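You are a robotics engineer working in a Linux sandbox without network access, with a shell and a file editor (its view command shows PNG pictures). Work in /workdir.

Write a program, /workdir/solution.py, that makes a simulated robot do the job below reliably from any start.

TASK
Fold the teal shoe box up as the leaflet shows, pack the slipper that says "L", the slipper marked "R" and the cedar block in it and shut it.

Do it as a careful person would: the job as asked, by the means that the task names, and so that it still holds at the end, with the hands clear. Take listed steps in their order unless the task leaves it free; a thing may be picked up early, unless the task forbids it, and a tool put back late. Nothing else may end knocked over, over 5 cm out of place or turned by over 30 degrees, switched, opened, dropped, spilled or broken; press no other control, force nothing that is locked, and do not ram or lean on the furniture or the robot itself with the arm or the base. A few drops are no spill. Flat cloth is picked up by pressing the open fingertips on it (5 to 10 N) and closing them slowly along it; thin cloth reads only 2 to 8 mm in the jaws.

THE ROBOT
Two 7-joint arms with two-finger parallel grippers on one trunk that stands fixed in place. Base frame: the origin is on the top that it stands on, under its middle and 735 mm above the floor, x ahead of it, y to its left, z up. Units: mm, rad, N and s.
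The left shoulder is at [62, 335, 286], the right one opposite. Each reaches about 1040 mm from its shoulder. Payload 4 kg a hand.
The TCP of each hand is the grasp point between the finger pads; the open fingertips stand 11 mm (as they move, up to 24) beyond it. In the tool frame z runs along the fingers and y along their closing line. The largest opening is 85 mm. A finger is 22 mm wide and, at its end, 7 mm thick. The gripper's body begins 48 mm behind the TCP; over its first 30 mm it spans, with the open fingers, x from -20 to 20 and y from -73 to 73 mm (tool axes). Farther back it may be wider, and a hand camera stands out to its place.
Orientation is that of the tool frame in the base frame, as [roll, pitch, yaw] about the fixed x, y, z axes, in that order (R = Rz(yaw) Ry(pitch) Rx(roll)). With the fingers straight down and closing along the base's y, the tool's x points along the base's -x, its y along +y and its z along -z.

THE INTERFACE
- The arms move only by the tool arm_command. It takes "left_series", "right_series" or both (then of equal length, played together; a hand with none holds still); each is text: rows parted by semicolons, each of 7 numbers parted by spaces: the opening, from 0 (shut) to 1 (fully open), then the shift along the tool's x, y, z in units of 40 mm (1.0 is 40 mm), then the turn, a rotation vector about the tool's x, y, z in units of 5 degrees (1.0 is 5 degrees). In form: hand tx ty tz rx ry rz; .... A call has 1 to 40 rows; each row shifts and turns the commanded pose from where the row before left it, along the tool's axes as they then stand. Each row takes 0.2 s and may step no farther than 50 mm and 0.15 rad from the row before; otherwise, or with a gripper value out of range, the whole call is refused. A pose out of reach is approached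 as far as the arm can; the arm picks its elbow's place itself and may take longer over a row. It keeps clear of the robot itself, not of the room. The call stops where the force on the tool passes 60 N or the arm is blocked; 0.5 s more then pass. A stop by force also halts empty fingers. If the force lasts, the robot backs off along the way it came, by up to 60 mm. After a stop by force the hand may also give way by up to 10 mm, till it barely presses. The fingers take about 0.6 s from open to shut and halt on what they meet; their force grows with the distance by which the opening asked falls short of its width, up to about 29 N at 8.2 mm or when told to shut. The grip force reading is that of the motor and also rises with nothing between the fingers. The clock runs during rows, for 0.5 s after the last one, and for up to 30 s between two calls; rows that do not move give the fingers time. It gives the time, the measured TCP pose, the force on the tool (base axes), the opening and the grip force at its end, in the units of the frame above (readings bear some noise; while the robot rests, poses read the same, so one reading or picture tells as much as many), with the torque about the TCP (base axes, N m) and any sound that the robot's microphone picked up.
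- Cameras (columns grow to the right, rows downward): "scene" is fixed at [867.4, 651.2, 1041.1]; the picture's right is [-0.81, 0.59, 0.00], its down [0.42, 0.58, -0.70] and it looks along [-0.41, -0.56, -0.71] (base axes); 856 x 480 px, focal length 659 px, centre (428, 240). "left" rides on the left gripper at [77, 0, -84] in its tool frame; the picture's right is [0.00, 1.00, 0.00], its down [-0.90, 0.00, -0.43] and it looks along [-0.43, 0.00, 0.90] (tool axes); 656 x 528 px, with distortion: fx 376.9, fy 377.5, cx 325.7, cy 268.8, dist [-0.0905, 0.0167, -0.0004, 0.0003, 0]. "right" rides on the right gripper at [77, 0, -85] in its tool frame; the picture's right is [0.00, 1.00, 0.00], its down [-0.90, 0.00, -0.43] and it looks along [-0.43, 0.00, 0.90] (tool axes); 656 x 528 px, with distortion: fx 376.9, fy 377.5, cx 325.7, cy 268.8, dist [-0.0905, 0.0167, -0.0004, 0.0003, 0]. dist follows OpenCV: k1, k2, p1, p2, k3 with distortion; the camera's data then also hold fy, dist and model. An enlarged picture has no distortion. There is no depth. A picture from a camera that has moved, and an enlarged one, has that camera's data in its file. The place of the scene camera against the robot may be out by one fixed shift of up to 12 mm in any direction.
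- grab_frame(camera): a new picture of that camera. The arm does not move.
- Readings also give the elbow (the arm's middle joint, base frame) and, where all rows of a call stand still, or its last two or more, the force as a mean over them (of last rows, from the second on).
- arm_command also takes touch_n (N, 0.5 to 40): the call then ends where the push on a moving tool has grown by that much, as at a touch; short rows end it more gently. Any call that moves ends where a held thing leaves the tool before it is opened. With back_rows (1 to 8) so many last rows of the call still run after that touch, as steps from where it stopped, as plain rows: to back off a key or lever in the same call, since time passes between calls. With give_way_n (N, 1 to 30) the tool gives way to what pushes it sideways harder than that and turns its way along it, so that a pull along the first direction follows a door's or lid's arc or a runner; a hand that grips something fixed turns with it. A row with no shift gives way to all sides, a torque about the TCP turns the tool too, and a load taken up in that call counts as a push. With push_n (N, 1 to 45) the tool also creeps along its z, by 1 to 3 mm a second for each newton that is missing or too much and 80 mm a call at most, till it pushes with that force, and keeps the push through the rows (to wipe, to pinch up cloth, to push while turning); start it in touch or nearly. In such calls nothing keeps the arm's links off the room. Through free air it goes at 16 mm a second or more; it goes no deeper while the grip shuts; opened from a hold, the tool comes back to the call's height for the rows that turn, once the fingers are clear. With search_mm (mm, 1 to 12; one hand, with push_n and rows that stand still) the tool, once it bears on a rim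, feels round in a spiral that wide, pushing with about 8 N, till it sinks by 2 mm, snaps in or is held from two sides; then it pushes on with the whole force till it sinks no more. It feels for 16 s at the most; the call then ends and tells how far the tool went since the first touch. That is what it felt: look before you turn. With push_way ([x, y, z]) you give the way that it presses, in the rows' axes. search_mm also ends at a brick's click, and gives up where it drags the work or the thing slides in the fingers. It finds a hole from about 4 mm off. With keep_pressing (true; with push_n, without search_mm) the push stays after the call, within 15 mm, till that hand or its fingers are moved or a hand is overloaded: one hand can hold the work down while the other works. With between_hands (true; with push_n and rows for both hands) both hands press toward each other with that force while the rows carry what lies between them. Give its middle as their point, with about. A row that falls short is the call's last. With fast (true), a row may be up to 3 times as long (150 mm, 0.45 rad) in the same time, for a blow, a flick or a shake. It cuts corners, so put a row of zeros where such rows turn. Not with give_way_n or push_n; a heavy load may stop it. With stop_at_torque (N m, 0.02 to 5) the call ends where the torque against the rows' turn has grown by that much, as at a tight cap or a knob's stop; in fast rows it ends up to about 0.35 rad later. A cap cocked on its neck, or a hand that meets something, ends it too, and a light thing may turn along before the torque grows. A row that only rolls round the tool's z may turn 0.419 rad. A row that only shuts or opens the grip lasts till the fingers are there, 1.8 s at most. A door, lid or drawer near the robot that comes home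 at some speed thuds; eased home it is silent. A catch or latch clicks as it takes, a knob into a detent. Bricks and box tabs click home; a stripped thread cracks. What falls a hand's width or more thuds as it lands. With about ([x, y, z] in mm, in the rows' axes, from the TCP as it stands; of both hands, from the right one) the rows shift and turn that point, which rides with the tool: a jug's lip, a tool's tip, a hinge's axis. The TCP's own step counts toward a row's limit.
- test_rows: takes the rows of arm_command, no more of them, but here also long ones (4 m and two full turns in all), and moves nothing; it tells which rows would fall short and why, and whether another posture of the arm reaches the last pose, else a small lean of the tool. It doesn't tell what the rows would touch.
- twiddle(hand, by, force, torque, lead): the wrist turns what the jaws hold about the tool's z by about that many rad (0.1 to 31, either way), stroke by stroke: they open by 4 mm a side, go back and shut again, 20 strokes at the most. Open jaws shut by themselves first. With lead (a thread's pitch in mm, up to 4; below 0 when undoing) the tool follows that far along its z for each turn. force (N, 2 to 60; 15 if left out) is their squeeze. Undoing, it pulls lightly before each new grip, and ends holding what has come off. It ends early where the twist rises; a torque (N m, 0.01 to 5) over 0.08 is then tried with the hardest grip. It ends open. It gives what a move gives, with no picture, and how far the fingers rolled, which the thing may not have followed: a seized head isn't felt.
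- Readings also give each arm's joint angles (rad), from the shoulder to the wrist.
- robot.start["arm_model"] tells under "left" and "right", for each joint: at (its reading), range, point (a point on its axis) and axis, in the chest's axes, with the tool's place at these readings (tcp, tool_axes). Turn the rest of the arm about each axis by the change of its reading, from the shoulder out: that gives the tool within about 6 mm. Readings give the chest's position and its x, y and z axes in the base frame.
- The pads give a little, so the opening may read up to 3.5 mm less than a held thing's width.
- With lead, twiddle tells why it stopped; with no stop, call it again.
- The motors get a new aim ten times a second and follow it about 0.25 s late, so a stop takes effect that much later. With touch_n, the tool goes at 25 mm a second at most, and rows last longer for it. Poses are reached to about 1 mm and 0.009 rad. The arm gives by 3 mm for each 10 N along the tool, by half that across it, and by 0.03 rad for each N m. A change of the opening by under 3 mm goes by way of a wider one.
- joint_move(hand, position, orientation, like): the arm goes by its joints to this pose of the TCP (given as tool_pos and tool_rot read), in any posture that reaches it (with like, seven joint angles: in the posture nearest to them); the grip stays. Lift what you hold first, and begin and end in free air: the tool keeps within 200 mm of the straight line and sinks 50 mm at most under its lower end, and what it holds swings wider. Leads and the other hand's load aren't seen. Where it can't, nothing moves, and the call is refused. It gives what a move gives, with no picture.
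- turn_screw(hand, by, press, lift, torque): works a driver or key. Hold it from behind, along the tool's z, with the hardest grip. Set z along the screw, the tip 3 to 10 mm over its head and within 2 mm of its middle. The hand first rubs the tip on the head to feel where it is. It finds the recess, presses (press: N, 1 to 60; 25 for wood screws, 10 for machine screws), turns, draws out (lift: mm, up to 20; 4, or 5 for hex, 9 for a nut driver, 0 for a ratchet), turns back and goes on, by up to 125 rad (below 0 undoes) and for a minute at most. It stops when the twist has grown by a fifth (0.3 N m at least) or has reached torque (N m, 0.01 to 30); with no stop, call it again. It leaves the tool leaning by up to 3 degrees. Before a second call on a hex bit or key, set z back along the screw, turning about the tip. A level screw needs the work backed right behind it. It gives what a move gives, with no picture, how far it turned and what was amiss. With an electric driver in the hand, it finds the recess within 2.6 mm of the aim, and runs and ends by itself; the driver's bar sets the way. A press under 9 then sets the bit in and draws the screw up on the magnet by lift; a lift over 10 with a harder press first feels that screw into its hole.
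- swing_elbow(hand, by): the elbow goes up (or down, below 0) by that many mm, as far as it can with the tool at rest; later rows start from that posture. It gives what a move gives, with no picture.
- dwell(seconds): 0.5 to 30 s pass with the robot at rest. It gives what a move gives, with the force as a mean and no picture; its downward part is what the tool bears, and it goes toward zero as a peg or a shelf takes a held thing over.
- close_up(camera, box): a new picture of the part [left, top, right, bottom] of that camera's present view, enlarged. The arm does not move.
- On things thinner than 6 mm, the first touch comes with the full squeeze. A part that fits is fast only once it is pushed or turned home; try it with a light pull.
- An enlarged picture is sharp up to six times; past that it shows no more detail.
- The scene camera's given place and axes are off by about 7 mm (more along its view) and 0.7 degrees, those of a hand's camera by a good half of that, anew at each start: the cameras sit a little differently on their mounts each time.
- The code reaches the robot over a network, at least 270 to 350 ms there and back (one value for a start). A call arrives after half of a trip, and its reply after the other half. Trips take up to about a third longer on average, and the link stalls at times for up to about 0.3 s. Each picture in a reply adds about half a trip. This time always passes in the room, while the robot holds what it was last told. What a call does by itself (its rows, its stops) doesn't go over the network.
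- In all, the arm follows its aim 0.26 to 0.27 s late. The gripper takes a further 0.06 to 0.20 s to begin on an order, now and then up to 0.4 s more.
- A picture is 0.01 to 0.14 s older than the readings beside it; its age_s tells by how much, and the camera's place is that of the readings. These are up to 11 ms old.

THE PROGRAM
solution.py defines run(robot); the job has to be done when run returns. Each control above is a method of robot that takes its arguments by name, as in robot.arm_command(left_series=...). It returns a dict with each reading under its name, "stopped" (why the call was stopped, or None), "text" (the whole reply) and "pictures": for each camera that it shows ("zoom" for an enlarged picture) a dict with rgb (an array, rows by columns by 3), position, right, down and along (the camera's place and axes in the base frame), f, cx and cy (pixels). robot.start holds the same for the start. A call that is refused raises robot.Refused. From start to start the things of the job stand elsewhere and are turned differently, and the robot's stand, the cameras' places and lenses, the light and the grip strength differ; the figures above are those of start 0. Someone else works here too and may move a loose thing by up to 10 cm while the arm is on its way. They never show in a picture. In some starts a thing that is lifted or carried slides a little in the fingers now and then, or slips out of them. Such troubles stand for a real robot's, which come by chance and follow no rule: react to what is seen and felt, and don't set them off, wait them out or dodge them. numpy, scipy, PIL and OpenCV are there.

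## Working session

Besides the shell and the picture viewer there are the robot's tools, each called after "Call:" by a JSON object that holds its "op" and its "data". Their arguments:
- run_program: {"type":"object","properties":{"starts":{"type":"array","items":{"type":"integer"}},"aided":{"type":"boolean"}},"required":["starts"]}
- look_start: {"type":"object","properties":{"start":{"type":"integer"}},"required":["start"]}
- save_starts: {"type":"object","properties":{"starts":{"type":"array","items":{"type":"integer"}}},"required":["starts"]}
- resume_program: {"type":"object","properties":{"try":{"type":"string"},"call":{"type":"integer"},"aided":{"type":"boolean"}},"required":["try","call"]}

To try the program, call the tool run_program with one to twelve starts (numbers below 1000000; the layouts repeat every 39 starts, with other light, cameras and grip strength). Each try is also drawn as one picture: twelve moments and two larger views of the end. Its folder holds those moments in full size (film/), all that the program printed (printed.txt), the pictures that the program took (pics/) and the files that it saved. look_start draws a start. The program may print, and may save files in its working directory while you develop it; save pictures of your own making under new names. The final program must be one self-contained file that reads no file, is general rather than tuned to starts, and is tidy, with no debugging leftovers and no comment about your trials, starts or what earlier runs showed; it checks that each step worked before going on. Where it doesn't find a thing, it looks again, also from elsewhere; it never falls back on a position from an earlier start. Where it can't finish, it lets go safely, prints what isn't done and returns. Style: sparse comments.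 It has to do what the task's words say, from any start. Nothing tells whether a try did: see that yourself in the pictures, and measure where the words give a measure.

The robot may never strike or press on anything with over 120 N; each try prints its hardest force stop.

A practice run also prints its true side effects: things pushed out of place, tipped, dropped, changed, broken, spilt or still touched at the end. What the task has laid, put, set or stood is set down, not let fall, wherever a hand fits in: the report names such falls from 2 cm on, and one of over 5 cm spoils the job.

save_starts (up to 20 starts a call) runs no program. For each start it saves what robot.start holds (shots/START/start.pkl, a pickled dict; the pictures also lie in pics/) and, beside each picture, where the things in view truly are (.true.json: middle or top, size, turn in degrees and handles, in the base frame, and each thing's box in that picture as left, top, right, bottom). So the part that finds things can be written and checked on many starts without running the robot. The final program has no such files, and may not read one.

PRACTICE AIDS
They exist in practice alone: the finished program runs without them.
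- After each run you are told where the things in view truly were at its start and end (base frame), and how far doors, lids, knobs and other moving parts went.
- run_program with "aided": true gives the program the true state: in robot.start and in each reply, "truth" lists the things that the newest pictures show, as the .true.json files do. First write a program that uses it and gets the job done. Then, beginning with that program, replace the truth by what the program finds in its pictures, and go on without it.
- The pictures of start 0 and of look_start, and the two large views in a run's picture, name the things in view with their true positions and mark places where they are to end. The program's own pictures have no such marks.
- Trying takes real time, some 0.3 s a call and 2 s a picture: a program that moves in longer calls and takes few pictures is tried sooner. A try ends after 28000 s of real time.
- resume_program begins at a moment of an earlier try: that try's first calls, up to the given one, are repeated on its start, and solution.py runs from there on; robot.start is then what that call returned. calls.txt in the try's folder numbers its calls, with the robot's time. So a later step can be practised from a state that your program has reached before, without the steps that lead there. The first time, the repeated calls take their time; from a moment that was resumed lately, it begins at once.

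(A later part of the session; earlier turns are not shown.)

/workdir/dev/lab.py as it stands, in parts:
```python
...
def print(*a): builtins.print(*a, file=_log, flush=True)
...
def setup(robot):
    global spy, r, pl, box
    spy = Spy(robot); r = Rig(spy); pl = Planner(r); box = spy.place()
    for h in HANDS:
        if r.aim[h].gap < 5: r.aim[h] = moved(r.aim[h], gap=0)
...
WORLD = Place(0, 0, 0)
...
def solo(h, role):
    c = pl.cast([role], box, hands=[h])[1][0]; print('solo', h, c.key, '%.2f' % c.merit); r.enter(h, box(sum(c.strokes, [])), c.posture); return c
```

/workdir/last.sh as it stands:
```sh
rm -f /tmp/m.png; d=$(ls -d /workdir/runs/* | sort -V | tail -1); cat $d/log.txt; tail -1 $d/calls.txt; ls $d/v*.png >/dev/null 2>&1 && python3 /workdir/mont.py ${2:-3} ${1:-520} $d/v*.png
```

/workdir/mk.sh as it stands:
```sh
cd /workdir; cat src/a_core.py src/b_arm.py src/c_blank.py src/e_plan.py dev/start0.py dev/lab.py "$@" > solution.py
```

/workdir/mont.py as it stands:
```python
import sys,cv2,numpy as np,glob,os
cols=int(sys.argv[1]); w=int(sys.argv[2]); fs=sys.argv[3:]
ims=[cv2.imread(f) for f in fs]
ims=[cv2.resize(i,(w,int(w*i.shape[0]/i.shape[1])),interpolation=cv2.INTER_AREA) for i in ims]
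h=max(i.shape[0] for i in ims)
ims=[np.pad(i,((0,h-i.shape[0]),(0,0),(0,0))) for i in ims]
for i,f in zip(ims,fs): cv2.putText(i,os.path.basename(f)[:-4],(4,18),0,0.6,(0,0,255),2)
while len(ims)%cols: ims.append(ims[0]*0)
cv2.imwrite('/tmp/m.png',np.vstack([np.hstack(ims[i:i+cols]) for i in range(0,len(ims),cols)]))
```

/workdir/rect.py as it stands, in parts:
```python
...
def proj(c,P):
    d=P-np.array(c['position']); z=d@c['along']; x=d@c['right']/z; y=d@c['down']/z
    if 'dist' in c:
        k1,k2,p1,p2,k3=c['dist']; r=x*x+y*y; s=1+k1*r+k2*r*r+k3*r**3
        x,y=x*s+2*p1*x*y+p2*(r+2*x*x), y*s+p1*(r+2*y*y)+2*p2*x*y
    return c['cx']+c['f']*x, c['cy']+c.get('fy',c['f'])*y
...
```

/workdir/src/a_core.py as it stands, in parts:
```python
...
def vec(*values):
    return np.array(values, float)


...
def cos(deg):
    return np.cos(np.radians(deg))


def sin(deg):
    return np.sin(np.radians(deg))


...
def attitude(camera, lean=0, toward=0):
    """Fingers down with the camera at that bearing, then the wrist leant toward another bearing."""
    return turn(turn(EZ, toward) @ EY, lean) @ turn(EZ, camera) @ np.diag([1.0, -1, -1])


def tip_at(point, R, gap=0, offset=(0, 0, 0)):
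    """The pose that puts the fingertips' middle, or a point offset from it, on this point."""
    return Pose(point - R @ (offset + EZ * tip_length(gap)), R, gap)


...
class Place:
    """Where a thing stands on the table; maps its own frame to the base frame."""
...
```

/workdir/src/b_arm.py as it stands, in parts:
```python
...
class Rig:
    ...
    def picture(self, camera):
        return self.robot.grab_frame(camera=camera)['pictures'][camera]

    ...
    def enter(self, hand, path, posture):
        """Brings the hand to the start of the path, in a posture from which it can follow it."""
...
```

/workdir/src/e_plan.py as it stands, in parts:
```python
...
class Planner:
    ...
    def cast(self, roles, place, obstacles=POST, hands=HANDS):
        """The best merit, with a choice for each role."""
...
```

```bash
cd /workdir && cat dev/lab.py dev/ops.py; cat dev/e9.py
```

```text
import builtins, time
_log = open('log.txt', 'w')
def print(*a): builtins.print(*a, file=_log, flush=True)
np.set_printoptions(precision=1, suppress=True, linewidth=200)
class Spy:
    def __init__(s, robot):
        s.r = robot; s.truth = {}; s.fresh = []; s.Refused = robot.Refused; s.n = 0; s.calls = 0
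        s.start = dict(robot.start); s.note(s.start)
        if 'left_tool_pos' not in s.start: s.start.update(s.dwell(seconds=0.5))
        if 'arm_model' not in s.start: s.start.update(START0)
        s.scene = (robot.start.get('pictures') or {}).get('scene')
    def note(s, r):
        for t in r.get('truth') or []:
            n = t['name'].replace('teal shoe box', '').strip()
            if n != 'slipper': s.truth[n] = t
        if r.get('truth'):
            s.fresh = [t['name'].replace('teal shoe box', '').strip() for t in r['truth']]
            s.slippers = [t for t in r['truth'] if t['name'] == 'slipper']
        return r
    def __getattr__(s, name):
        def call(**kw):
            r = s.note(getattr(s.r, name)(**kw)); s.calls += 1
            if name not in ('grab_frame', 'close_up'):
                ex = [l for l in r['text'].split('\n') if not re.match('(left|right)[_ ]|chest|clock|stops so', l)]
                if ex: print('   >>', s.calls, name, ex)
            return r
        return call
    def angles(s):
        if '' not in s.truth: return ''
        b = s.truth['']; now = {k: round(t['now']) for k, t in sorted(s.truth.items()) if 'now' in t}
        old = s.__dict__.get('old', {}); s.old = now
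        return f"box {[int(x) for x in b['centre']]} a{b['yaw'] - 90:.0f} t{b['tilt']} " + ' '.join(''.join(w[0] for w in k.split()) + '=%d' % v for k, v in now.items() if v != old.get(k, 0))
    def place(s):
        b = s.truth['']; return Place(*b['centre'][:2], b['yaw'] - 90)
    def zoom(s, name, pt, half=190, cam='scene'):
        if cam == 'scene': p = s.scene = s.scene or s.grab_frame(camera='scene')['pictures']['scene']
        else: p = s.grab_frame(camera=cam)['pictures'][cam]
        d = np.asarray(pt) - p['position']; z = d @ p['along']
        u = p['cx'] + p['f'] * (d @ p['right']) / z; v = p['cy'] + p['f'] * (d @ p['down']) / z; k = half * p['f'] / z
        H, W = p['rgb'].shape[:2]; s.n += 1
        r = s.close_up(camera=cam, box=[int(max(0, u - k)), int(max(0, v - k)), int(min(W, u + k)), int(min(H, v + k))])
        cv2.imwrite('v%02d_%s.png' % (s.n, name), r['pictures']['zoom']['rgb'][:, :, ::-1])
def setup(robot):
    global spy, r, pl, box
    spy = Spy(robot); r = Rig(spy); pl = Planner(r); box = spy.place()
    for h in HANDS:
        if r.aim[h].gap < 5: r.aim[h] = moved(r.aim[h], gap=0)
def setbox():
    global box
    box = spy.place()
def rep(n, h='left'):
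    print(spy.calls, n, 'tip', box.local(tip_of(r.pose[h])), 'g%.1f' % r.pose[h].gap, 'F', r.force[h] @ box.R, 'Fo', r.force[other(h)] @ box.R, spy.angles())
def see(name, at=(0, 0, 70), half=190, cam='scene'): spy.zoom(name, box(vec(*at)), half, cam)
WORLD = Place(0, 0, 0)
def park(h, z=300):
    s = 1 if h == 'left' else -1
    role = {a: [[tip_at(vec(380, 400 * s, z), attitude(a), r.aim[h].gap)]] for a in (0, 90 * s, -90 * s)}
    c = pl.cast([role], WORLD, hands=[h])[1][0]; r.enter(h, c.strokes[0], c.posture)
def cast(*roles, hands=HANDS):
    t = time.time(); m, cs_ = pl.cast(roles, box, hands=hands)
    print('cast %.2f' % m, [(c.hand, c.key, round(float(c.merit), 2)) for c in cs_], '%.1fs' % (time.time() - t))
    if len(cs_) == 1: park(other(cs_[0].hand))
    else:
        room = lambda c: clearance(c.balls[0], RADII, r.arm[other(c.hand)].balls(r.joints[other(c.hand)][None]), RADII)
        if max(map(room, cs_)) < 40: park(cs_[0].hand)
    for c in (cs_ if len(cs_) == 1 else sorted(cs_, key=lambda c: -room(c))): r.enter(c.hand, box(sum(c.strokes, [])), c.posture)
    return cs_
def mv(h, path, **kw): return r.move(h, box(path), **kw)
def up(h, z): return r.move(h, raised(r.aim[h], z))
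def do(cs_, i, step=30, swing=0.13, **kw):
    cs_ = cs_ if isinstance(cs_, list) else [cs_]
    if r.play({c.hand: box(c.strokes[i]) for c in cs_}, step=step, swing=swing, **kw): see('stop'); raise Failed
    rep('s%d' % i, cs_[0].hand)
def solo(h, role):
    c = pl.cast([role], box, hands=[h])[1][0]; print('solo', h, c.key, '%.2f' % c.merit); r.enter(h, box(sum(c.strokes, [])), c.posture); return c
def holds(points, z=150, leans=(0, 15)):
    role = {}
    for lean in leans:
        for p in points:
            for cam in range(0, 360, 45 if lean else 90):
                for sg in (SIDES if lean else [1]):
                    pose = tip_at(vec(*p, 9 + 11 * sin(lean)), attitude(cam, lean * sg, cam))
                    role[p, cam, lean * sg] = [[raised(pose, z)], [pose]]
    return role
def hold(c, n=30):
    do(c, 1); r.push(c.hand, -EZ, n, keep=True)
def face(point, out, flip=0, lean=0):
    return tip_at(point + turn(EZ, out) @ EX * 11 + EZ * 6.5 * abs(sin(lean)), attitude(out + flip, lean, 0))
def pinches(ys=(45, -45), z=150, low=30):
    role = {}
    for y in ys:
        for cam in (90, -90):
            pose = Pose(vec(76, y, low + 24), attitude(cam), 50)
            role[y, cam] = [[raised(pose, z)], [pose, moved(pose, -2 * EX)]]
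    return role
def shift(x, y, a):
    goal = Place(x, y, a)
    way = [Place(*(box.c + (goal.c - box.c) * t)[:2], box.angle + (a - box.angle) * t) for t in np.linspace(0.2, 1, 5)]
    role = {k: p + [[moved(box.local(w(p[1][-1])), gap=0) for w in way]] for k, p in pinches().items()}
    c, = cast(role); h = c.hand
    do(c, 1); r.grip(h, 0); do(c, 2, 20, 0.1)
    r.grip(h, 50); up(h, 150); setbox(); rep('shifted', h)
def front_ear(s, top=168, first=-80):
    role = {}
    for cam in (90 * s, 0, 180):
        def on(a, z=28):
            d = vec(-sin(a), s * cos(a), 0); n = vec(cos(a), s * sin(a), 0)
            return tip_at(vec(74, 105 * s, z) + 45 * d + n * (1.5 + 12 * (abs(cos(a)) + abs(sin(a)))), attitude(cam))
        role[cam] = [[on(first, 150)], [on(first)], [on(a) for a in (-55, -30, 0, 30, 60, 90, 120, 145, top)], [on(a) for a in (145, 115, 80)] + [on(80, 150)]]
    w, o = cast(role, pinches([-70 * s], low=8)); h = w.hand
    do(o, 1); r.grip(o.hand, 0); r.push(o.hand, -EZ, 20, keep=True); setbox()
    do(w, 1); do(w, 2, 10); do(w, 3, 20)
    r.grip(o.hand, 50); up(o.hand, 150); rep('ear', h); setbox()
def lift_arc(crease, L, angles, lap, bite=3):
    return [(crease + L * cos(a) - bite * cos(a) + 1.5 * sin(a), L * sin(a) - lap) for a in angles]
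def double_lift(crease, L, bite=3):
    edge = crease + L
    first = [(edge + 9, -0.3), (edge - bite, -0.3)] + [(crease + L * cos(a) - bite + 1.5 * sin(a), L * sin(a) - 0.5) for a in (8, 16, 24, 32, 38)]
    back = [(edge + 4, 30), (edge + 4, 1)]
    second = [(edge - bite - 1, 1)] + [(crease + L * cos(a) - bite + 1.5 * sin(a), L * sin(a) - 11) for a in (18, 26, 34, 42)]
    return first, back, second
def back_ears(top=165):
    roles = []
    for s in SIDES:
        role = {}
        for lean in (0, 12, 22):
            at = lambda y, z: face(vec(-104, s * y, z), 90 * s, 0, lean)
            on = lambda a: at(105 + 46 * cos(a) + 1.5 * sin(a), 1.5 + 46 * sin(a) - 1.5 * cos(a))
            role[lean] = [[at(184, 150)], [at(184, 5)]] + [[at(*p) for p in part] for part in double_lift(105, 70)] + [[on(a) for a in (68, 90, 115, 135, 150, top, 172)], [on(a) for a in (150, 120, 85)] + [at(125, 150)]]
        roles.append(role)
    cs_ = cast(*roles)
    for i, st in enumerate((30, 3, 15, 5, 7, 25), 1): do(cs_, i, st)
    setbox()
def side_crease():
    parts = [[(269, 150)], [(269, 5)], [(269, -2), (257, -2)], lift_arc(186, 74, (0, 8, 16, 24, 32, 40, 48), 1.5), [(255, 40), (264, 15), (264, 0)], [(256, 0)] + lift_arc(185, 75, range(20, 91, 10), 11),
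             lift_arc(184, 56, (110, 130, 145, 158), 0), [(160, 50), (205, 50), (205, 5)], [(197, -2)], lift_arc(108, 80, (0, 8, 16, 24, 32, 38), 1, 5), [(190, 35), (205, 40), (205, 170)]]
    cs_ = cast(*[{0: [[face(vec(0, s * y, z), 90 * s) for y, z in part] for part in parts]} for s in SIDES])
    for i, st in enumerate((30, 4, 3, 15, 6, 10, 15, 4, 3, 15), 1): do(cs_, i, st)
    setbox()
def swung(pose, pivot, axis, deg):
    R = turn(axis, deg); return Pose(pivot + R @ (pose.p - pivot), R @ pose.R, pose.gap)
BACK = vec(-74, 0, 1.5)
def ear_swing(s, a0, a1, lean, cam=0, h=42, rr=48, z=190):
    g = Pose(vec(-74 - h * cos(a0) + rr * sin(a0), 105 * s, 1.5 + h * sin(a0) + rr * cos(a0)), attitude(cam, lean, 0), 40)
    g = moved(g, -g.R[:, 2] * 10)
    return [[raised(g, z)], [g], [swung(moved(g, gap=0), BACK, EY, a) for a in np.linspace(0, a1 - a0, 6)]]
def back_roles(s):
    return [{(k, l): ear_swing(s, 0, 35, k) + ear_swing(s, 65, 91, l) for l in (-5, 3, 10) for k in (-10, 0, 10, 20)}, {l: ear_swing(-s, 32, 66, l) for l in (-10, 0, 10)}]
def back_up(s):
    a, b = cast(*back_roles(s))
    prev = None
    for c, i in ((a, 0), (b, 0), (a, 3)):
        mv(c.hand, c.strokes[i] + c.strokes[i + 1], step=30); r.grip(c.hand, 0)
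        if prev: r.grip(prev, 40); r.move(prev, moved(r.aim[prev], -r.aim[prev].R[:, 2] * 70 + EZ * 30))
        do(c, i + 2, 30, 0.06); prev = c.hand; setbox()
    r.push(prev, -EZ, 15, keep=True); rep('held', prev); setbox()
    return b.hand
def roll_role(s, x=5):
    role = {}
    for fw in (0, 10):
        def at(y, z, tilt, gap):
            R = turn(EY, fw) @ attitude(0, tilt, 90 * s); out = np.sign(R[1, 1] * s)
            return tip_at(vec(x, s * y, z), R, gap, (0, out * (gap / 2 if gap else -6.5), 0))
        role[fw] = [[at(215, 170, 35, 0)], [at(205, 14, 35, 0)], [at(y, z, 35, 0) for y, z in [(183, 12)] + lift_arc(108, 76, range(20, 91, 10), 8)],
            [at(y, z, 35, 0) for y, z in ((150, 55), (175, 50), (200, 100))], [at(200, 100, 30, 85)] * 3 + [at(168, 44, 30, 85)],
            [at(y, z, 32, 85) for y, z in lift_arc(108, 68, range(40, 91, 10), 5)],
            [at(110, 63, 35, g) for g in (85, 77, 70, 62, 56)],
            [at(110, 54, 25, 54), at(110, 45, 12, 50)], [at(110, 40, 5, 44), at(110, 36, 0, 36)],
            [at(110, 35, 0, g) for g in (30, 24, 18, 12)]]
    return role
def roll(h, s, shots=(2, 4, 5, 7, 8, 9)):
    c = solo(h, roll_role(s))
    for i, st in enumerate((30, 6, 20, 20, 6, 3, 4, 3, 3), 1):
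        do(c, i, st, 0.06)
        if i in shots: see('p%d' % i)
    r.grip(h, 0); rep('squeezed', h); see('squeezed')
def side_crease():
    parts = [[(269, 150)], [(269, 5)], [(269, -2), (257, -2)], lift_arc(186, 74, (0, 8, 16, 24, 32, 40, 48), 1.5), [(255, 40), (264, 15), (264, 0)], [(256, 0)] + lift_arc(185, 75, range(20, 91, 10), 11),
             lift_arc(184, 54, (110, 130, 145, 160, 172), 0), [(140, 30), (165, 55), (200, 60), (200, 150)]]
    cs_ = cast(*[{0: [[face(vec(0, s * y, z), 90 * s) for y, z in part] for part in parts]} for s in SIDES])
    for i, st in enumerate((30, 4, 3, 15, 6, 10, 20), 1): do(cs_, i, st)
    setbox()
def side_lift(top=42):
    def role(s):
        def at(a, gap):
            R = attitude(0, -a / 4, 90 * s)
            return Pose(vec(0, s * (108 + 76 * cos(a)), 1.5 + 76 * sin(a)) - R[:, 2] * 66, R, gap)
        return {0: [[raised(at(0, 50), 150)], [at(0, 50)], [at(a, 0) for a in np.linspace(8, top, 6)], [at(a, 0) for a in (30, 18)], [raised(at(18, 60), 160)]]}
    cs_ = cast(role(1), role(-1)); do(cs_, 1)
    r.play({c.hand: [moved(r.aim[c.hand], gap=0)] * 2 for c in cs_}); rep('pinch')
    do(cs_, 2, 6); see('lift', half=260); do(cs_, 3, 10)
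    r.play({c.hand: [moved(r.aim[c.hand], gap=60)] * 2 for c in cs_}); do(cs_, 4); setbox()
def roll_role(s, x=5):
    role = {}
    for fw in (0, 10):
        def at(y, z, tilt, gap):
            R = turn(EY, fw) @ attitude(0, tilt, 90 * s); out = np.sign(R[1, 1] * s)
            return tip_at(vec(x, s * y, z), R, gap, (0, out * gap / 2, 0))
        role[fw] = [[at(260, 130, 40, 85)], [at(255, 85, 40, 85), at(190, 9, 40, 85)], [at(174, 9, 40, 85)],
            [at(108 + 65 * cos(a) + 2 * sin(a), 65 * sin(a) - 3, 40 - a / 18, 85) for a in range(20, 91, 10)],
            [at(110, 62, 35, g) for g in (77, 70, 62, 56)],
            [at(110, 54, 25, 54), at(110, 45, 12, 50)], [at(110, 40, 5, 44), at(110, 36, 0, 36)],
            [at(110, 35, 0, g) for g in (30, 24, 18, 12)]]
    return role
def roll(h, s, shots=(1, 3, 5, 6, 7)):
    c = solo(h, roll_role(s))
    for i, st in enumerate((25, 5, 6, 3, 4, 3, 3), 1):
        do(c, i, st, 0.06)
        if i in shots: see('p%d' % i)
    r.grip(h, 0); rep('squeezed', h); see('squeezed')
def roll_role(s, x=0):
    role = {}
    for fw in (0, 10):
        def at(y, z, tilt, gap, lean=fw):
            R = turn(EY, lean) @ attitude(0, tilt, 90 * s); out = np.sign(R[1, 1] * s)
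            return tip_at(vec(x, s * y, z), R, gap, (0, out * gap / 2, 0))
        role[fw] = [[at(260, 130, 40, 85)], [at(255, 85, 40, 85), at(192, 6, 40, 85)],
            [at(175, 6, 40, 85)] + [at(108 + 65 * cos(a) + 2 * sin(a), 65 * sin(a) - 3, 40 - a / 18, 85) for a in range(20, 91, 10)],
            [at(110, 62, 35, g) for g in (77, 70, 62, 56)] + [at(110, 54, 25, 54), at(110, 45, 12, 50), at(110, 40, 5, 44), at(110, 36, 0, 36)] + [at(110, 35, 0, g) for g in (30, 24, 19)] + [at(111, 17, 0, 15, 15)],
            [at(109.75, 16, 0, 9.5, 15)] * 3, [at(109.75, -7, 0, 9.5, 15)] * 2, [at(109.75, 16, 0, 9.5, 15)]]
    return role
def roll(h, s):
    c = solo(h, roll_role(s))
    for i, st in enumerate((25, 6, 5, 3, 2, 5), 1): do(c, i, st, 0.07)
    return c
def sides(h, s):
    roll(h, s); r.grip(h, 0); r.push(h, -EZ, 15, keep=True); setbox()
    o = other(h); r.grip(o, 30); r.move(o, [moved(r.aim[o], -r.aim[o].R[:, 2] * 60 + EZ * 30), raised(r.aim[o], 170)]); rep('off', o); setbox()
    roll(o, -s)
    for k in HANDS: r.grip(k, 40)
    r.play({k: [raised(r.aim[k], 170)] for k in HANDS}); rep('done'); setbox(); see('sides', half=260)
HINGE = vec(-74, 0, 74.5)
def lid_axes(e): return vec(-cos(e), 0, sin(e)), vec(sin(e), 0, cos(e))
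def flap_role(e, top=65):
    role = {}
    for lean in (-15, 0):
        for cam in (90, -90):
            C = HINGE + 145 * lid_axes(e - 6)[0]; R = attitude(cam, lean, 0)
            g = Pose(C - R[:, 2] * 55, R, 85)
            turned = [swung(moved(g, gap=0), C, EY, a) for a in np.linspace(0, top - lean, 7)]
            rest = moved(swung(g, C, EY, 15 - lean), gap=0)
            role[lean, cam] = [[moved(g, EZ * 60)], [g], turned + [rest], [moved(rest, -rest.R[:, 2] * 70, 60)]]
    return role
def wing_pose(s, e, a, gap, beta=30, along=106, out=44):
    u, n = lid_axes(e); w = s * EY * cos(a) + n * sin(a)
    z = -(u * cos(beta) + w * sin(beta)); x = w * cos(beta) - u * sin(beta)
    return Pose(HINGE + s * 97.5 * EY + along * u + out * w - 12 * z, np.array([x, np.cross(z, x), z]).T, gap)
def wing_role(s, e, last=130):
    g = wing_pose(s, 85, 0, 0)
    corner = lambda k: 116 * (lid_axes(k)[0] - lid_axes(85)[0])
    first = moved(g, corner(e) + EX * 10, 85)
    end = wing_pose(s, last, 94, 0)
    return {0: [[moved(first, -first.R[:, 2] * 80)], [first] + [moved(g, corner(k) + EX * 36, 85) for k in np.linspace(e, 80, 4)] + [moved(g, EX * gap * .45, gap) for gap in (70, 55, 40, 25, 10)],
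        [wing_pose(s, 85, a, 0) for a in range(0, 96, 19)], [wing_pose(s, k, 94, 0) for k in np.linspace(90, last, 6)], [moved(end, -end.R[:, 2] * 50 + EZ * 10, 30)]]}
def flap(e):
    c, = cast(flap_role(e)); do(c, 1); see('f0', (-120, 0, 150), 220); r.grip(c.hand, 0); rep('pinch', c.hand); do(c, 2, 20, .1); r.grip(c.hand, 60); do(c, 3); see('f1', (-120, 0, 150), 220); setbox()
def grips(gap): r.play({h: [moved(r.aim[h], gap=gap)] * 2 for h in HANDS}); rep('grips')
def wings(e):
    cs_ = cast(wing_role(1, e), wing_role(-1, e)); do(cs_, 1, 15); see('w0', (-50, 0, 150), 220); grips(0)
    do(cs_, 2, 15, .1); see('w1', (-50, 0, 150), 220); do(cs_, 3, 10, .06); see('w2', (0, 0, 100), 220); grips(30); do(cs_, 4); see('w3', (0, 0, 100), 220); setbox()
def wing_role(s, e, last=128, mid=100, beta=33):
    g = wing_pose(s, mid, 0, 0, beta); end = wing_pose(s, last, 94, 0, beta); role = {}
    for lean in (0, 12):
        over = lambda k, dx: tip_at(HINGE + 116 * lid_axes(k)[0] + vec(dx, 142 * s, -20), attitude(90 * s, lean, 0), 85)
        role[lean] = [[moved(over(e, 15), EZ * 80)], [over(e, 15)] + [over(k, 40) for k in np.linspace(e, 90, 4)] + [moved(g, EX * gap * .45, gap) for gap in (70, 55, 40, 25, 10)],
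            [wing_pose(s, mid, a, 0, beta) for a in range(0, 96, 19)], [wing_pose(s, k, 94, 0, beta) for k in np.linspace(mid, last, 6)], [moved(end, -end.R[:, 2] * 50 + EZ * 10, 30)]]
    return role
def wing_role(s, e, mid=97, beta=15):
    role = {}
    for beta in (15, 5):
      for lean in (0, 12):
        at = lambda a, gap=0: wing_pose(s, mid, a, gap, beta, 104, 46); g = at(0); end = at(70)
        over = lambda k, dx: tip_at(HINGE + 116 * lid_axes(k)[0] + vec(dx, 144 * s, -20), attitude(90 * s, lean, 0), 85)
        turns = (0, 20, 40, 60, 85, 110, 135, 105, 70, 70, 70, 70) if s > 0 else (0, 20, 40, 50, 50, 50, 50, 70, 100, 135, 105, 70)
        role[beta, lean] = [[moved(over(e, 15), EZ * 80)], [over(e, 15)] + [over(k, 40) for k in np.linspace(e, 90, 4)] + [moved(g, EX * gap * .45, gap) for gap in (70, 55, 40, 25, 10)],
            [at(a) for a in turns], [moved(end, -end.R[:, 2] * 30 + end.R[:, 0] * 50, 30)]]
    return role
def wings(e):
    cs_ = cast(wing_role(1, e), wing_role(-1, e)); do(cs_, 1, 15); see('w0', (-50, 0, 150), 220); grips(0)
    do(cs_, 2, 15, .12); see('w1', (-50, 0, 150), 220); grips(30); do(cs_, 3); setbox()
def lid_e():
    for h in HANDS: up(h, 310)
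    park('right'); park('left'); see('look', (-50, 0, 150), 220); rep('lid' in spy.fresh); setbox()
    return 90 + spy.truth['lid']['now']
def roll_role(s, x=0):
    role = {}
    for fw in (0, 10):
        def at(y, z, tilt, gap, lean=fw):
            R = turn(EY, lean) @ attitude(0, tilt, 90 * s); out = np.sign(R[1, 1] * s)
            return tip_at(vec(x, s * y, z), R, gap, (0, out * gap / 2, 0))
        role[fw] = [[at(260, 130, 40, 85)], [at(255, 85, 40, 85), at(192, 6, 40, 85)],
            [at(175, 6, 40, 85)] + [at(108 + 65 * cos(a) + 2 * sin(a), 65 * sin(a) - 3, 40 - a / 18, 85) for a in range(20, 91, 10)],
            [at(110, 62, 35, g) for g in (77, 70, 62, 56)] + [at(110, 54, 25, 54), at(110, 45, 12, 52), at(110, 36, 0, 50, 12), at(115, 23, -8, 48, 15)],
            [at(115 - 5 * t, 23 - t, 8 * t - 8, 48 - 42 * t, 15) for t in np.linspace(0, 1, 13)] + [at(105, 22, 0, 0, 15)] * 2,
            [at(112, 22, 0, 14, 15)] * 2 + [at(112, 16, 0, 14, 15)] + [at(109.75, 16, 0, 9.5, 15)] * 3, [at(109.75, -7, 0, 9.5, 15)] * 2, [at(109.75, 12, 0, 9.5, 15)]]
    return role
def roll(h, s):
    c = solo(h, roll_role(s))
    for i, st in enumerate((25, 6, 5, 3, 3, 2, 5), 1): do(c, i, st, 0.07)
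    return c
import pickle
def run(robot):
    setup(robot); h = 'left'; global box
    print(spy.slippers, spy.truth['cedar block'])
    t = spy.slippers[0]; box = Place(*t['centre'][:2], t['yaw'])
    for i, (p, R) in enumerate(((vec(-40, 30, 130), attitude(0, -25, 0)), (vec(0, -70, 75), attitude(-90, 30, -90)), (vec(110, 0, 75), attitude(0, 30, 0)))):
        solo(h, {0: [[tip_at(p + (60 * EX if i == 0 else 0) * 0, R, 85)]]}); pic = r.picture(h); pickle.dump((pic, spy.slippers), open('p%d.pkl' % i, 'wb')); cv2.imwrite('v%d.png' % i, pic['rgb'][:, :, ::-1])
```

```bash
cd /workdir && grep -n "def " dev/ops_old.py | tail -30; awk '/^def pry/,/^def [a-oq-z]/' dev/ops_old.py | head -40; awk '/^def front_wall/{c++} {if(c)print}' dev/ops_old.py | tail -45; cat off.py; ls dev runs | tr '\n' ' '
```

```text
32:def pinches(ys=(45, -45), z=150, low=30):
39:def shift(x, y, a):
46:def back_ear(s, top=160):
58:def front_ear(s, top=168):
61:        def on(a, z=28):
69:def both(cs_, sl, **kw): return r.play({c.hand: box(c.path[sl]) for c in cs_}, **kw)
70:def back_ears(top=165, bite=2.5):
84:def side_crease(bite=2):
97:def double_lift(crease, L, bite=3):
104:def back_ears(top=165):
118:def side_crease():
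129:def lift_arc(crease, L, angles, lap, bite=3):
131:def side_crease():
143:def side_crease():
156:def roll_path(s, cam=0, x=5):
157:    def at(y, z, tilt, gap):
165:def raise_path(s, cam=0):
166:    def at(a, gap, lean):
169:def run_parts(h, parts, steps, shots=()):
174:def back_and_side(s):
183:def swung(pose, pivot, axis, deg):
186:def ear_swing(s, a0, a1, lean, h=45, rr=56):
189:def back_up(s):
197:def roll(h, s):
201:def ear_swing(s, a0, a1, lean, cam=0, h=42, rr=48, z=190):
205:def back_up(s):
214:def back_roles(s):
216:def back_up(s):
225:def front_wall(top=172):
226:    def on(a, y, flip): return face(vec(74 + 52 * cos(a) + 1.5 * sin(a), y, 1.5 + 52 * sin(a) - 1.5 * cos(a)), 0, flip)
def pry(h, out, L, upto=36, force=12):
    n = box.R @ turn(EZ, out) @ EX
    r.push(h, -EZ, 3)
    r.push(h, -n, force); rep('push', h)
    a = r.aim[h]
    arc = [moved(a, n * L * (cos(t) - 1) + EZ * L * sin(t)) for t in np.arange(0, upto + .1, 1.5 * 73 / L)]
    r.push(h, -n, force, arc + [moved(arc[-1], -n * d) for d in range(1, 7)]); rep('pried', h)
def front_wall(top=144):
    mv(b.hand, b.path[1], step=30); r.grip(b.hand, 0); rep('pinch', b.hand)
    r.grip(a.hand, 40); r.move(a.hand, moved(r.aim[a.hand], -r.aim[a.hand].R[:, 2] * 60)); up(a.hand, 190); rep('free', b.hand)
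    mv(b.hand, b.path[2:], swing=0.06); rep('up', b.hand); r.push(b.hand, -EZ, 15, keep=True); rep('held', b.hand); see('up', half=280); setbox()
    return a.hand
def roll(h, s):
    parts = roll_path(s); c = pl.cast([{0: sum(parts, [])}], box, hands=[h])[1][0]; print(c.merit); r.enter(h, box(c.path), c.posture)
    run_parts(h, parts[1:], (25, 8, 8, 3, 5, 4, 3), (0, 1, 2, 4, 5, 6))
    r.grip(h, 0); rep('squeezed', h); see('squeezed')
def ear_swing(s, a0, a1, lean, cam=0, h=42, rr=48, z=190):
    g = Pose(vec(-74 - h * cos(a0) + rr * sin(a0), 105 * s, 1.5 + h * sin(a0) + rr * cos(a0)), attitude(cam, lean, 0), 40)
    g = moved(g, -g.R[:, 2] * 10)
    return [raised(g, z), g] + [swung(moved(g, gap=0), BACK, EY, a) for a in np.linspace(0, a1 - a0, 6)]
def back_up(s):
    a, b = cast({0: ear_swing(s, 0, 35, -15) + ear_swing(s, 65, 90, -5)}, {0: ear_swing(-s, 35, 65, -10)})
    prev = None
    for h, path in ((a.hand, a.path[:8]), (b.hand, b.path), (a.hand, a.path[8:])):
        mv(h, path[:2], step=30); r.grip(h, 0); rep('pinch', h)
        if prev: r.grip(prev, 40); r.move(prev, moved(r.aim[prev], -r.aim[prev].R[:, 2] * 60 + box.R[:, 0] * 30))
        mv(h, path[2:], swing=0.06); rep('swung', h); see('swung', half=280); prev = h
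    r.push(h, -EZ, 15, keep=True); rep('held', h); setbox()
    return b.hand
def back_roles(s):
    return [{(k, l): ear_swing(s, 0, 35, k) + ear_swing(s, 68, 90, l) for l in (-5, 3, 10) for k in (-10, 0, 10, 20)}, {l: ear_swing(-s, 35, 68, l) for l in (-10, 0, 10)}]
def back_up(s):
    a, b = cast(*back_roles(s))
    prev = None
    for h, path in ((a.hand, a.path[:8]), (b.hand, b.path), (a.hand, a.path[8:])):
        mv(h, path[:2], step=30); r.grip(h, 0); rep('pinch', h)
        if prev: r.grip(prev, 40); r.move(prev, moved(r.aim[prev], -r.aim[prev].R[:, 2] * 60 + box.R[:, 0] * 30))
        mv(h, path[2:], swing=0.06); rep('swung', h); see('swung', half=280); prev = h
    r.push(h, -EZ, 15, keep=True); rep('held', h); setbox()
    return b.hand
def front_wall(top=172):
    def on(a, y, flip): return face(vec(74 + 52 * cos(a) + 1.5 * sin(a), y, 1.5 + 52 * sin(a) - 1.5 * cos(a)), 0, flip)
    best = []
    for s in SIDES:
        role = {f: [face(vec(154, -30 * s, 150), 0, f), face(vec(154, -30 * s, 6), 0, f), on(70, -30 * s, f), on(90, 45 * s, f)] + [on(a, 45 * s, f) for a in (110, 130, 145, 155, 165, top, 150, 120, 95, 70)] + [face(vec(100, 45 * s, 150), 0, f)] for f in (0, 180)}
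        roles = [role, holds([(-30, -62 * s)])]
        best.append((pl.cast(roles, box)[0], s, roles))
    w, o = cast(*max(best)[2]); hold(o); h = w.hand
    mv(h, w.path[1], step=30); pry(h, 0, 73)
    mv(h, w.path[2:6], step=10); rep('over', h)
    for i in range(6, 10): mv(h, w.path[i], step=6); rep('over', h)
    see('over')
    mv(h, w.path[10:], step=20); up(o.hand, 150); rep('front', h); setbox(); see('rest')
exec(open('/workdir/chk.py').read()); exec(open('/workdir/dev/ops.py').read())
np.set_printoptions(precision=1, suppress=True, linewidth=200)
class R0: start=pickle.load(open('/workdir/shots/0/start.pkl','rb'))
rig=Rig(R0); pl=Planner(rig)
dev: base.py e1.py e2.py e3.py e4.py e5.py e6.py e7.py e8.py e9.py kin.py lab.py ops.py ops_old.py start0.py  runs: 003_start17 004_start6 005_start0 006_start6 007_start6 008_start6 009_start34 010_start34 011_start6 012_start14 013_start14 014_start14 015_start14 016_start14 017_start14 018_start14 019_start14 020_start14 021_start14 022_start14 023_start14 024_start14 025_start14 026_start14 027_start14 028_start14 029_start14 030_start14 031_start14 032_start14 033_start14 034_start14 
```

View /workdir/start0/pics/000_scene.png

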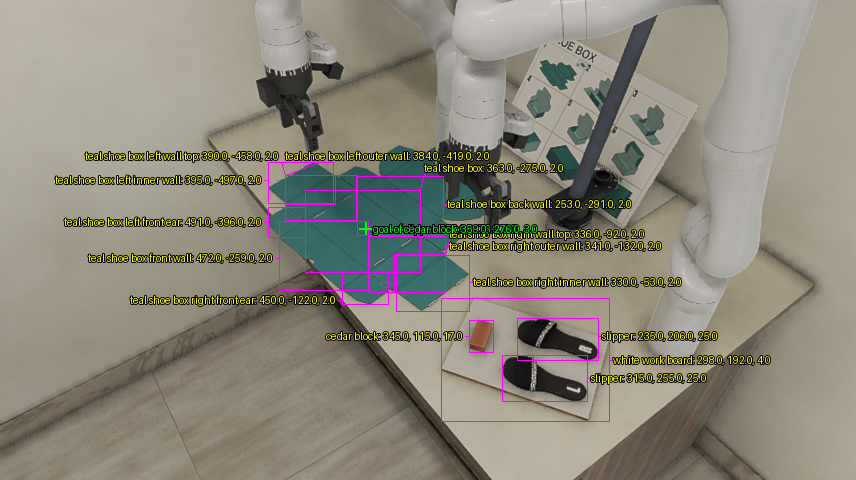

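```bash
cd /workdir && ls shots/14 shots/14/pics; python3 -c "
import json
for t in json.load(open('shots/14/pics/000_scene.true.json')): print(t)
" | cut -c1-420
```

```text
shots/14:
pics
start.pkl

shots/14/pics:
000_left.json
000_left.png
000_left.true.json
000_right.json
000_right.png
000_right.true.json
000_scene.json
000_scene.png
000_scene.true.json
time_s
things
```

```bash
cd /workdir && cat > dev/e9.py <<'EOF'
import pickle
def run(robot):
    setup(robot); h = 'right'; global box
    print(spy.slippers, spy.truth['cedar block'])
    t = spy.slippers[0]; box = Place(260, 340, 0)
    c = pl.cast([{a: [[tip_at(vec(420, 640, 330), attitude(a), 85)]] for a in (0, 90, -90)}], WORLD, hands=['left'])[1][0]; r.enter('left', c.strokes[0], c.posture)
    for i, (p, R) in enumerate(((vec(20, -70, 140), attitude(90, 25, -90)), (vec(0, -130, 70), attitude(90, 60, -90)))):
        try: solo(h, {0: [[tip_at(p, R, 85)]]})
        except TypeError: print('no', i); continue
        pic = r.picture(h); pickle.dump((pic, spy.slippers), open('p%d.pkl' % i, 'wb')); cv2.imwrite('v%d.png' % i, pic['rgb'][:, :, ::-1])
EOF
sh mk.sh dev/ops.py dev/e9.py
```

```text
(no output)
```

Call:
{"op": "resume_program", "data": {"try": "033_start14", "call": 127, "aided": true}}

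```text
start 14: the program ran to its end; ended at 339 s after 7 calls; force stops 0; side effects: none; picture: runs/035_start14/film.png
truly, at the start (base frame, mm): teal shoe box middle [280.0, -57.0, 2.0], turned 103.0 degrees; slipper middle [218.0, 381.0, 25.0], turned 21.0 degrees; teal shoe box inside top [276.0, -58.0, 3.0], turned 103.0 degrees; slipper middle [250.0, 293.0, 25.0], turned 18.0 degrees; cedar block middle [361.0, 383.0, 17.0], turned -66.0 degrees; teal shoe box right front ear middle [356.0, 103.0, 2.0], turned to -0.0 degrees (shut 90.0, open 0.0); teal shoe box front wall middle [388.0, -32.0, 2.0], turned to 0.0 degrees (shut 90.0, open 0.0); teal shoe box right outer wall middle [248.0, 84.0, 2.0], turned to 0.0 degrees (shut 90.0, open 0.0); teal shoe box right wall top middle [239.0, 123.0, 2.0], turned to 0.0 degrees (shut 90.0, open 0.0); teal shoe box right inner wall middle [230.0, 162.0, 2.0], turned to 0.0 degrees (shut 90.0, open 0.0); teal shoe box left front ear middle [418.0, -168.0, 2.0], turned to -0.0 degrees (shut 90.0, open 0.0); teal shoe box right back ear middle [143.0, 54.0, 2.0], turned to 0.0 degrees (shut 90.0, open 0.0); teal shoe box back wall middle [172.0, -82.0, 2.0], turned to -0.0 degrees (shut 90.0, open 0.0); teal shoe box left outer wall middle [313.0, -198.0, 2.0], turned to 0.0 degrees (shut 90.0, open 0.0); teal shoe box left wall top middle [322.0, -237.0, 2.0], turned to 0.0 degrees (shut 90.0, open 0.0); teal shoe box left back ear middle [205.0, -217.0, 2.0], turned to 0.0 degrees (shut 90.0, open 0.0)
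truly, at the end (base frame, mm): teal shoe box middle [361.0, -87.0, 2.0], turned 91.0 degrees; slipper middle [218.0, 381.0, 25.0], turned 21.0 degrees; teal shoe box inside top [357.0, -87.0, 3.0], turned 91.0 degrees; slipper middle [250.0, 293.0, 25.0], turned 18.0 degrees; cedar block middle [361.0, 383.0, 17.0], turned -66.0 degrees; white work board middle [276.0, 352.0, 4.0], turned -70.0 degrees; teal shoe box right lid wing middle [225.0, 35.0, 125.0], turned to 0.1 degrees (shut 90.0, open 0.0); teal shoe box right back ear middle [316.0, 17.0, 39.0], turned to 89.6 degrees (shut 90.0, open 0.0); teal shoe box right wall top middle [359.0, 18.0, 74.0], turned to 93.7 degrees (shut 90.0, open 0.0); teal shoe box right outer wall middle [359.0, 21.0, 38.0], turned to 89.6 degrees (shut 90.0, open 0.0); teal shoe box right inner wall middle [359.0, 14.0, 38.0], turned to 85.8 degrees (shut 90.0, open 0.0); teal shoe box back wall middle [284.0, -89.0, 38.0], turned to 85.3 degrees (shut 90.0, open 0.0); teal shoe box lid middle [228.0, -90.0, 124.0], turned to -42.4 degrees (shut 90.0, open 0.0); teal shoe box tuck flap middle [151.0, -91.0, 195.0], turned to -1.4 degrees (shut 90.0, open 0.0); teal shoe box front wall middle [437.0, -86.0, 38.0], turned to 87.7 degrees (shut 90.0, open 0.0); teal shoe box left inner wall middle [363.0, -189.0, 39.0], turned to 92.6 degrees (shut 90.0, open 0.0)
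truly, parts that move: teal shoe box right front ear turns from 90 (shut) to 0 (open) degrees: -0 at the start, -0 to -0 on the way, -0 at the end; teal shoe box front wall turns from 90 (shut) to 0 (open) degrees: 0 at the start, 0 to 87.7 on the way, 87.7 at the end; teal shoe box right outer wall turns from 90 (shut) to 0 (open) degrees: 0 at the start, 0 to 89.6 on the way, 89.6 at the end; teal shoe box right wall top turns from 90 (shut) to 0 (open) degrees: 0 at the start, 0 to 93.7 on the way, 93.7 at the end; teal shoe box right inner wall turns from 90 (shut) to 0 (open) degrees: 0 at the start, 0 to 85.8 on the way, 85.8 at the end; teal shoe box left front ear turns from 90 (shut) to 0 (open) degrees: -0 at the start, -0 to 89.6 on the way, 89.6 at the end; teal shoe box right back ear turns from 90 (shut) to 0 (open) degrees: 0 at the start, 0 to 89.6 on the way, 89.6 at the end; teal shoe box back wall turns from 90 (shut) to 0 (open) degrees: -0 at the start, -0 to 85.3 on the way, 85.3 at the end
```

```bash
cd /workdir && sh last.sh 656 2
```

```text
[{'name': 'slipper', 'centre': [218.0, 381.0, 25.0], 'size': [152.0, 64.0, 34.0], 'yaw': 21.0, 'tilt': 0, 'foot_top_z': [8.0, 42.0]}, {'name': 'slipper', 'centre': [250.0, 293.0, 25.0], 'size': [152.0, 64.0, 34.0], 'yaw': 18.0, 'tilt': 0, 'foot_top_z': [8.0, 42.0]}] {'name': 'cedar block', 'centre': [361.0, 383.0, 17.0], 'size': [60.0, 30.0, 17.0], 'yaw': -66.0, 'tilt': 0, 'foot_top_z': [8.0, 25.0]}
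solo right 0 0.30
solo right 0 0.29
134 338.4 s grab_frame
```

View /tmp/m.png

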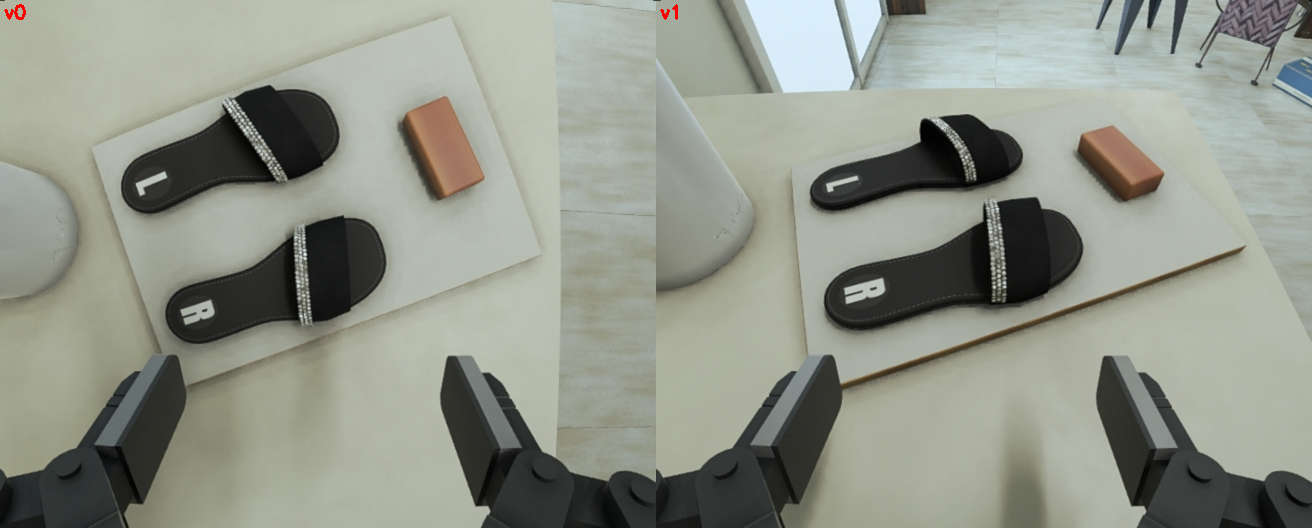

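```bash
cd /workdir && cat rect.py; cat > /tmp/s.py <<'EOF'
import pickle, numpy as np, cv2, sys
sys.path.insert(0,'/workdir')
from rect import proj
out=[]
for f in (0,1):
  pic, sl = pickle.load(open('/workdir/runs/035_start14/p%d.pkl'%f,'rb'))
  print({k:v for k,v in pic.items() if k!='rgb'})
  row=[]
  for t in sl:
    a=np.radians(t['yaw']); X,Y=np.meshgrid(np.arange(-90,90,.25),np.arange(45,-45,-.25))
    P=np.stack([t['centre'][0]+X*np.cos(a)-Y*np.sin(a),t['centre'][1]+X*np.sin(a)+Y*np.cos(a),X*0+14],-1)
    uv=proj(pic,P.reshape(-1,3)); uv=np.asarray(uv); 
    if uv.shape[0]==2: uv=uv.T
    uv=uv[:,:2].reshape(*X.shape,2).astype('f4')
    im=cv2.remap(pic['rgb'][:,:,::-1].copy(),uv[...,0],uv[...,1],cv2.INTER_CUBIC)
    im=(255*(im/255.)**.6).astype('u1')
    for x in range(-80,90,10): cv2.line(im,(int((x+90)*4),0),(int((x+90)*4),360),(0,0,255) if x==0 else (0,160,0),1)
    for y in range(-40,45,10): cv2.line(im,(0,int((45-y)*4)),(720,int((45-y)*4)),(0,0,255) if y==0 else (0,160,0),1)
    row.append(im)
  out.append(np.hstack(row))
cv2.imwrite('/tmp/m.png',np.vstack(out))
EOF
python3 /tmp/s.py
```

```text
import json,cv2,numpy as np,sys
def proj(c,P):
    d=P-np.array(c['position']); z=d@c['along']; x=d@c['right']/z; y=d@c['down']/z
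    if 'dist' in c:
        k1,k2,p1,p2,k3=c['dist']; r=x*x+y*y; s=1+k1*r+k2*r*r+k3*r**3
        x,y=x*s+2*p1*x*y+p2*(r+2*x*x), y*s+p1*(r+2*y*y)+2*p2*x*y
    return c['cx']+c['f']*x, c['cy']+c.get('fy',c['f'])*y
def rect(f,ctr,yaw,X=(-380,170),Y=(-280,280),k=2,z=3):
    c=json.load(open(f+'.json')); im=cv2.imread(f+'.png')
    xs,ys=np.meshgrid(np.arange(*X,1/k),np.arange(*Y,1/k),indexing='ij'); a=np.radians(yaw-90)
    P=np.stack([ctr[0]+xs*np.cos(a)-ys*np.sin(a),ctr[1]+xs*np.sin(a)+ys*np.cos(a),xs*0+z],-1)
    u,v=proj(c,P); o=cv2.remap(im,np.float32(u-.5),np.float32(v-.5),cv2.INTER_CUBIC)
    o=cv2.convertScaleAbs(o,alpha=1.5)
    for x in range(-400,400,20):
        for y in range(-400,400,20):
            cv2.circle(o,(int((y-Y[0])*k),int((x-X[0])*k)),2 if x%100==0 and y%100==0 else 0,(0,0,255),-1)
    return o
if __name__=='__main__':
    o=rect('runs/004_start6/pics/002_right',(340,126),91.3)
    cv2.imwrite('/tmp/m.png',o)
    for f,ctr,yaw in [('runs/004_start6/pics/002_right',(340,126),91.3),('runs/004_start6/pics/009_right',(340,126),91.3),('shots/14/pics/000_scene',(280,-57),103)]:
        o=rect(f,ctr,yaw).astype(float); o=cv2.medianBlur(o.astype(np.float32),5)
        m=((o[...,1]-o[...,2])/(o.sum(2)+1)>0.07).astype(np.uint8)
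        c=max(cv2.findContours(m,0,1)[0],key=cv2.contourArea)
        print([(float(p[1]/2-380),float(p[0]/2-280)) for p in cv2.approxPolyDP(c,2.5,True)[:,0]])
{'position': array([279.8, 299. , 258.5]), 'right': array([ 1.0e+00, -1.2e-03, -2.0e-04]), 'down': array([-0.0012, -0.9999,  0.015 ]), 'along': array([-2.000e-04, -1.500e-02, -9.999e-01]), 'f': 376.9, 'cx': 325.7, 'cy': 268.8, 'fy': 377.5, 'dist': array([-0.0905,  0.0167, -0.0004,  0.0003,  0.    ]), 'model': 'radial', 'age_s': 0.032}
{'position': array([259.9, 164.5, 183.9]), 'right': array([ 1.    ,  0.001 , -0.0022]), 'down': array([-5.000e-04, -8.251e-01, -5.651e-01]), 'along': array([-0.0024,  0.5651, -0.8251]), 'f': 376.9, 'cx': 325.7, 'cy': 268.8, 'fy': 377.5, 'dist': array([-0.0905,  0.0167, -0.0004,  0.0003,  0.    ]), 'model': 'radial', 'age_s': 0.032}
```

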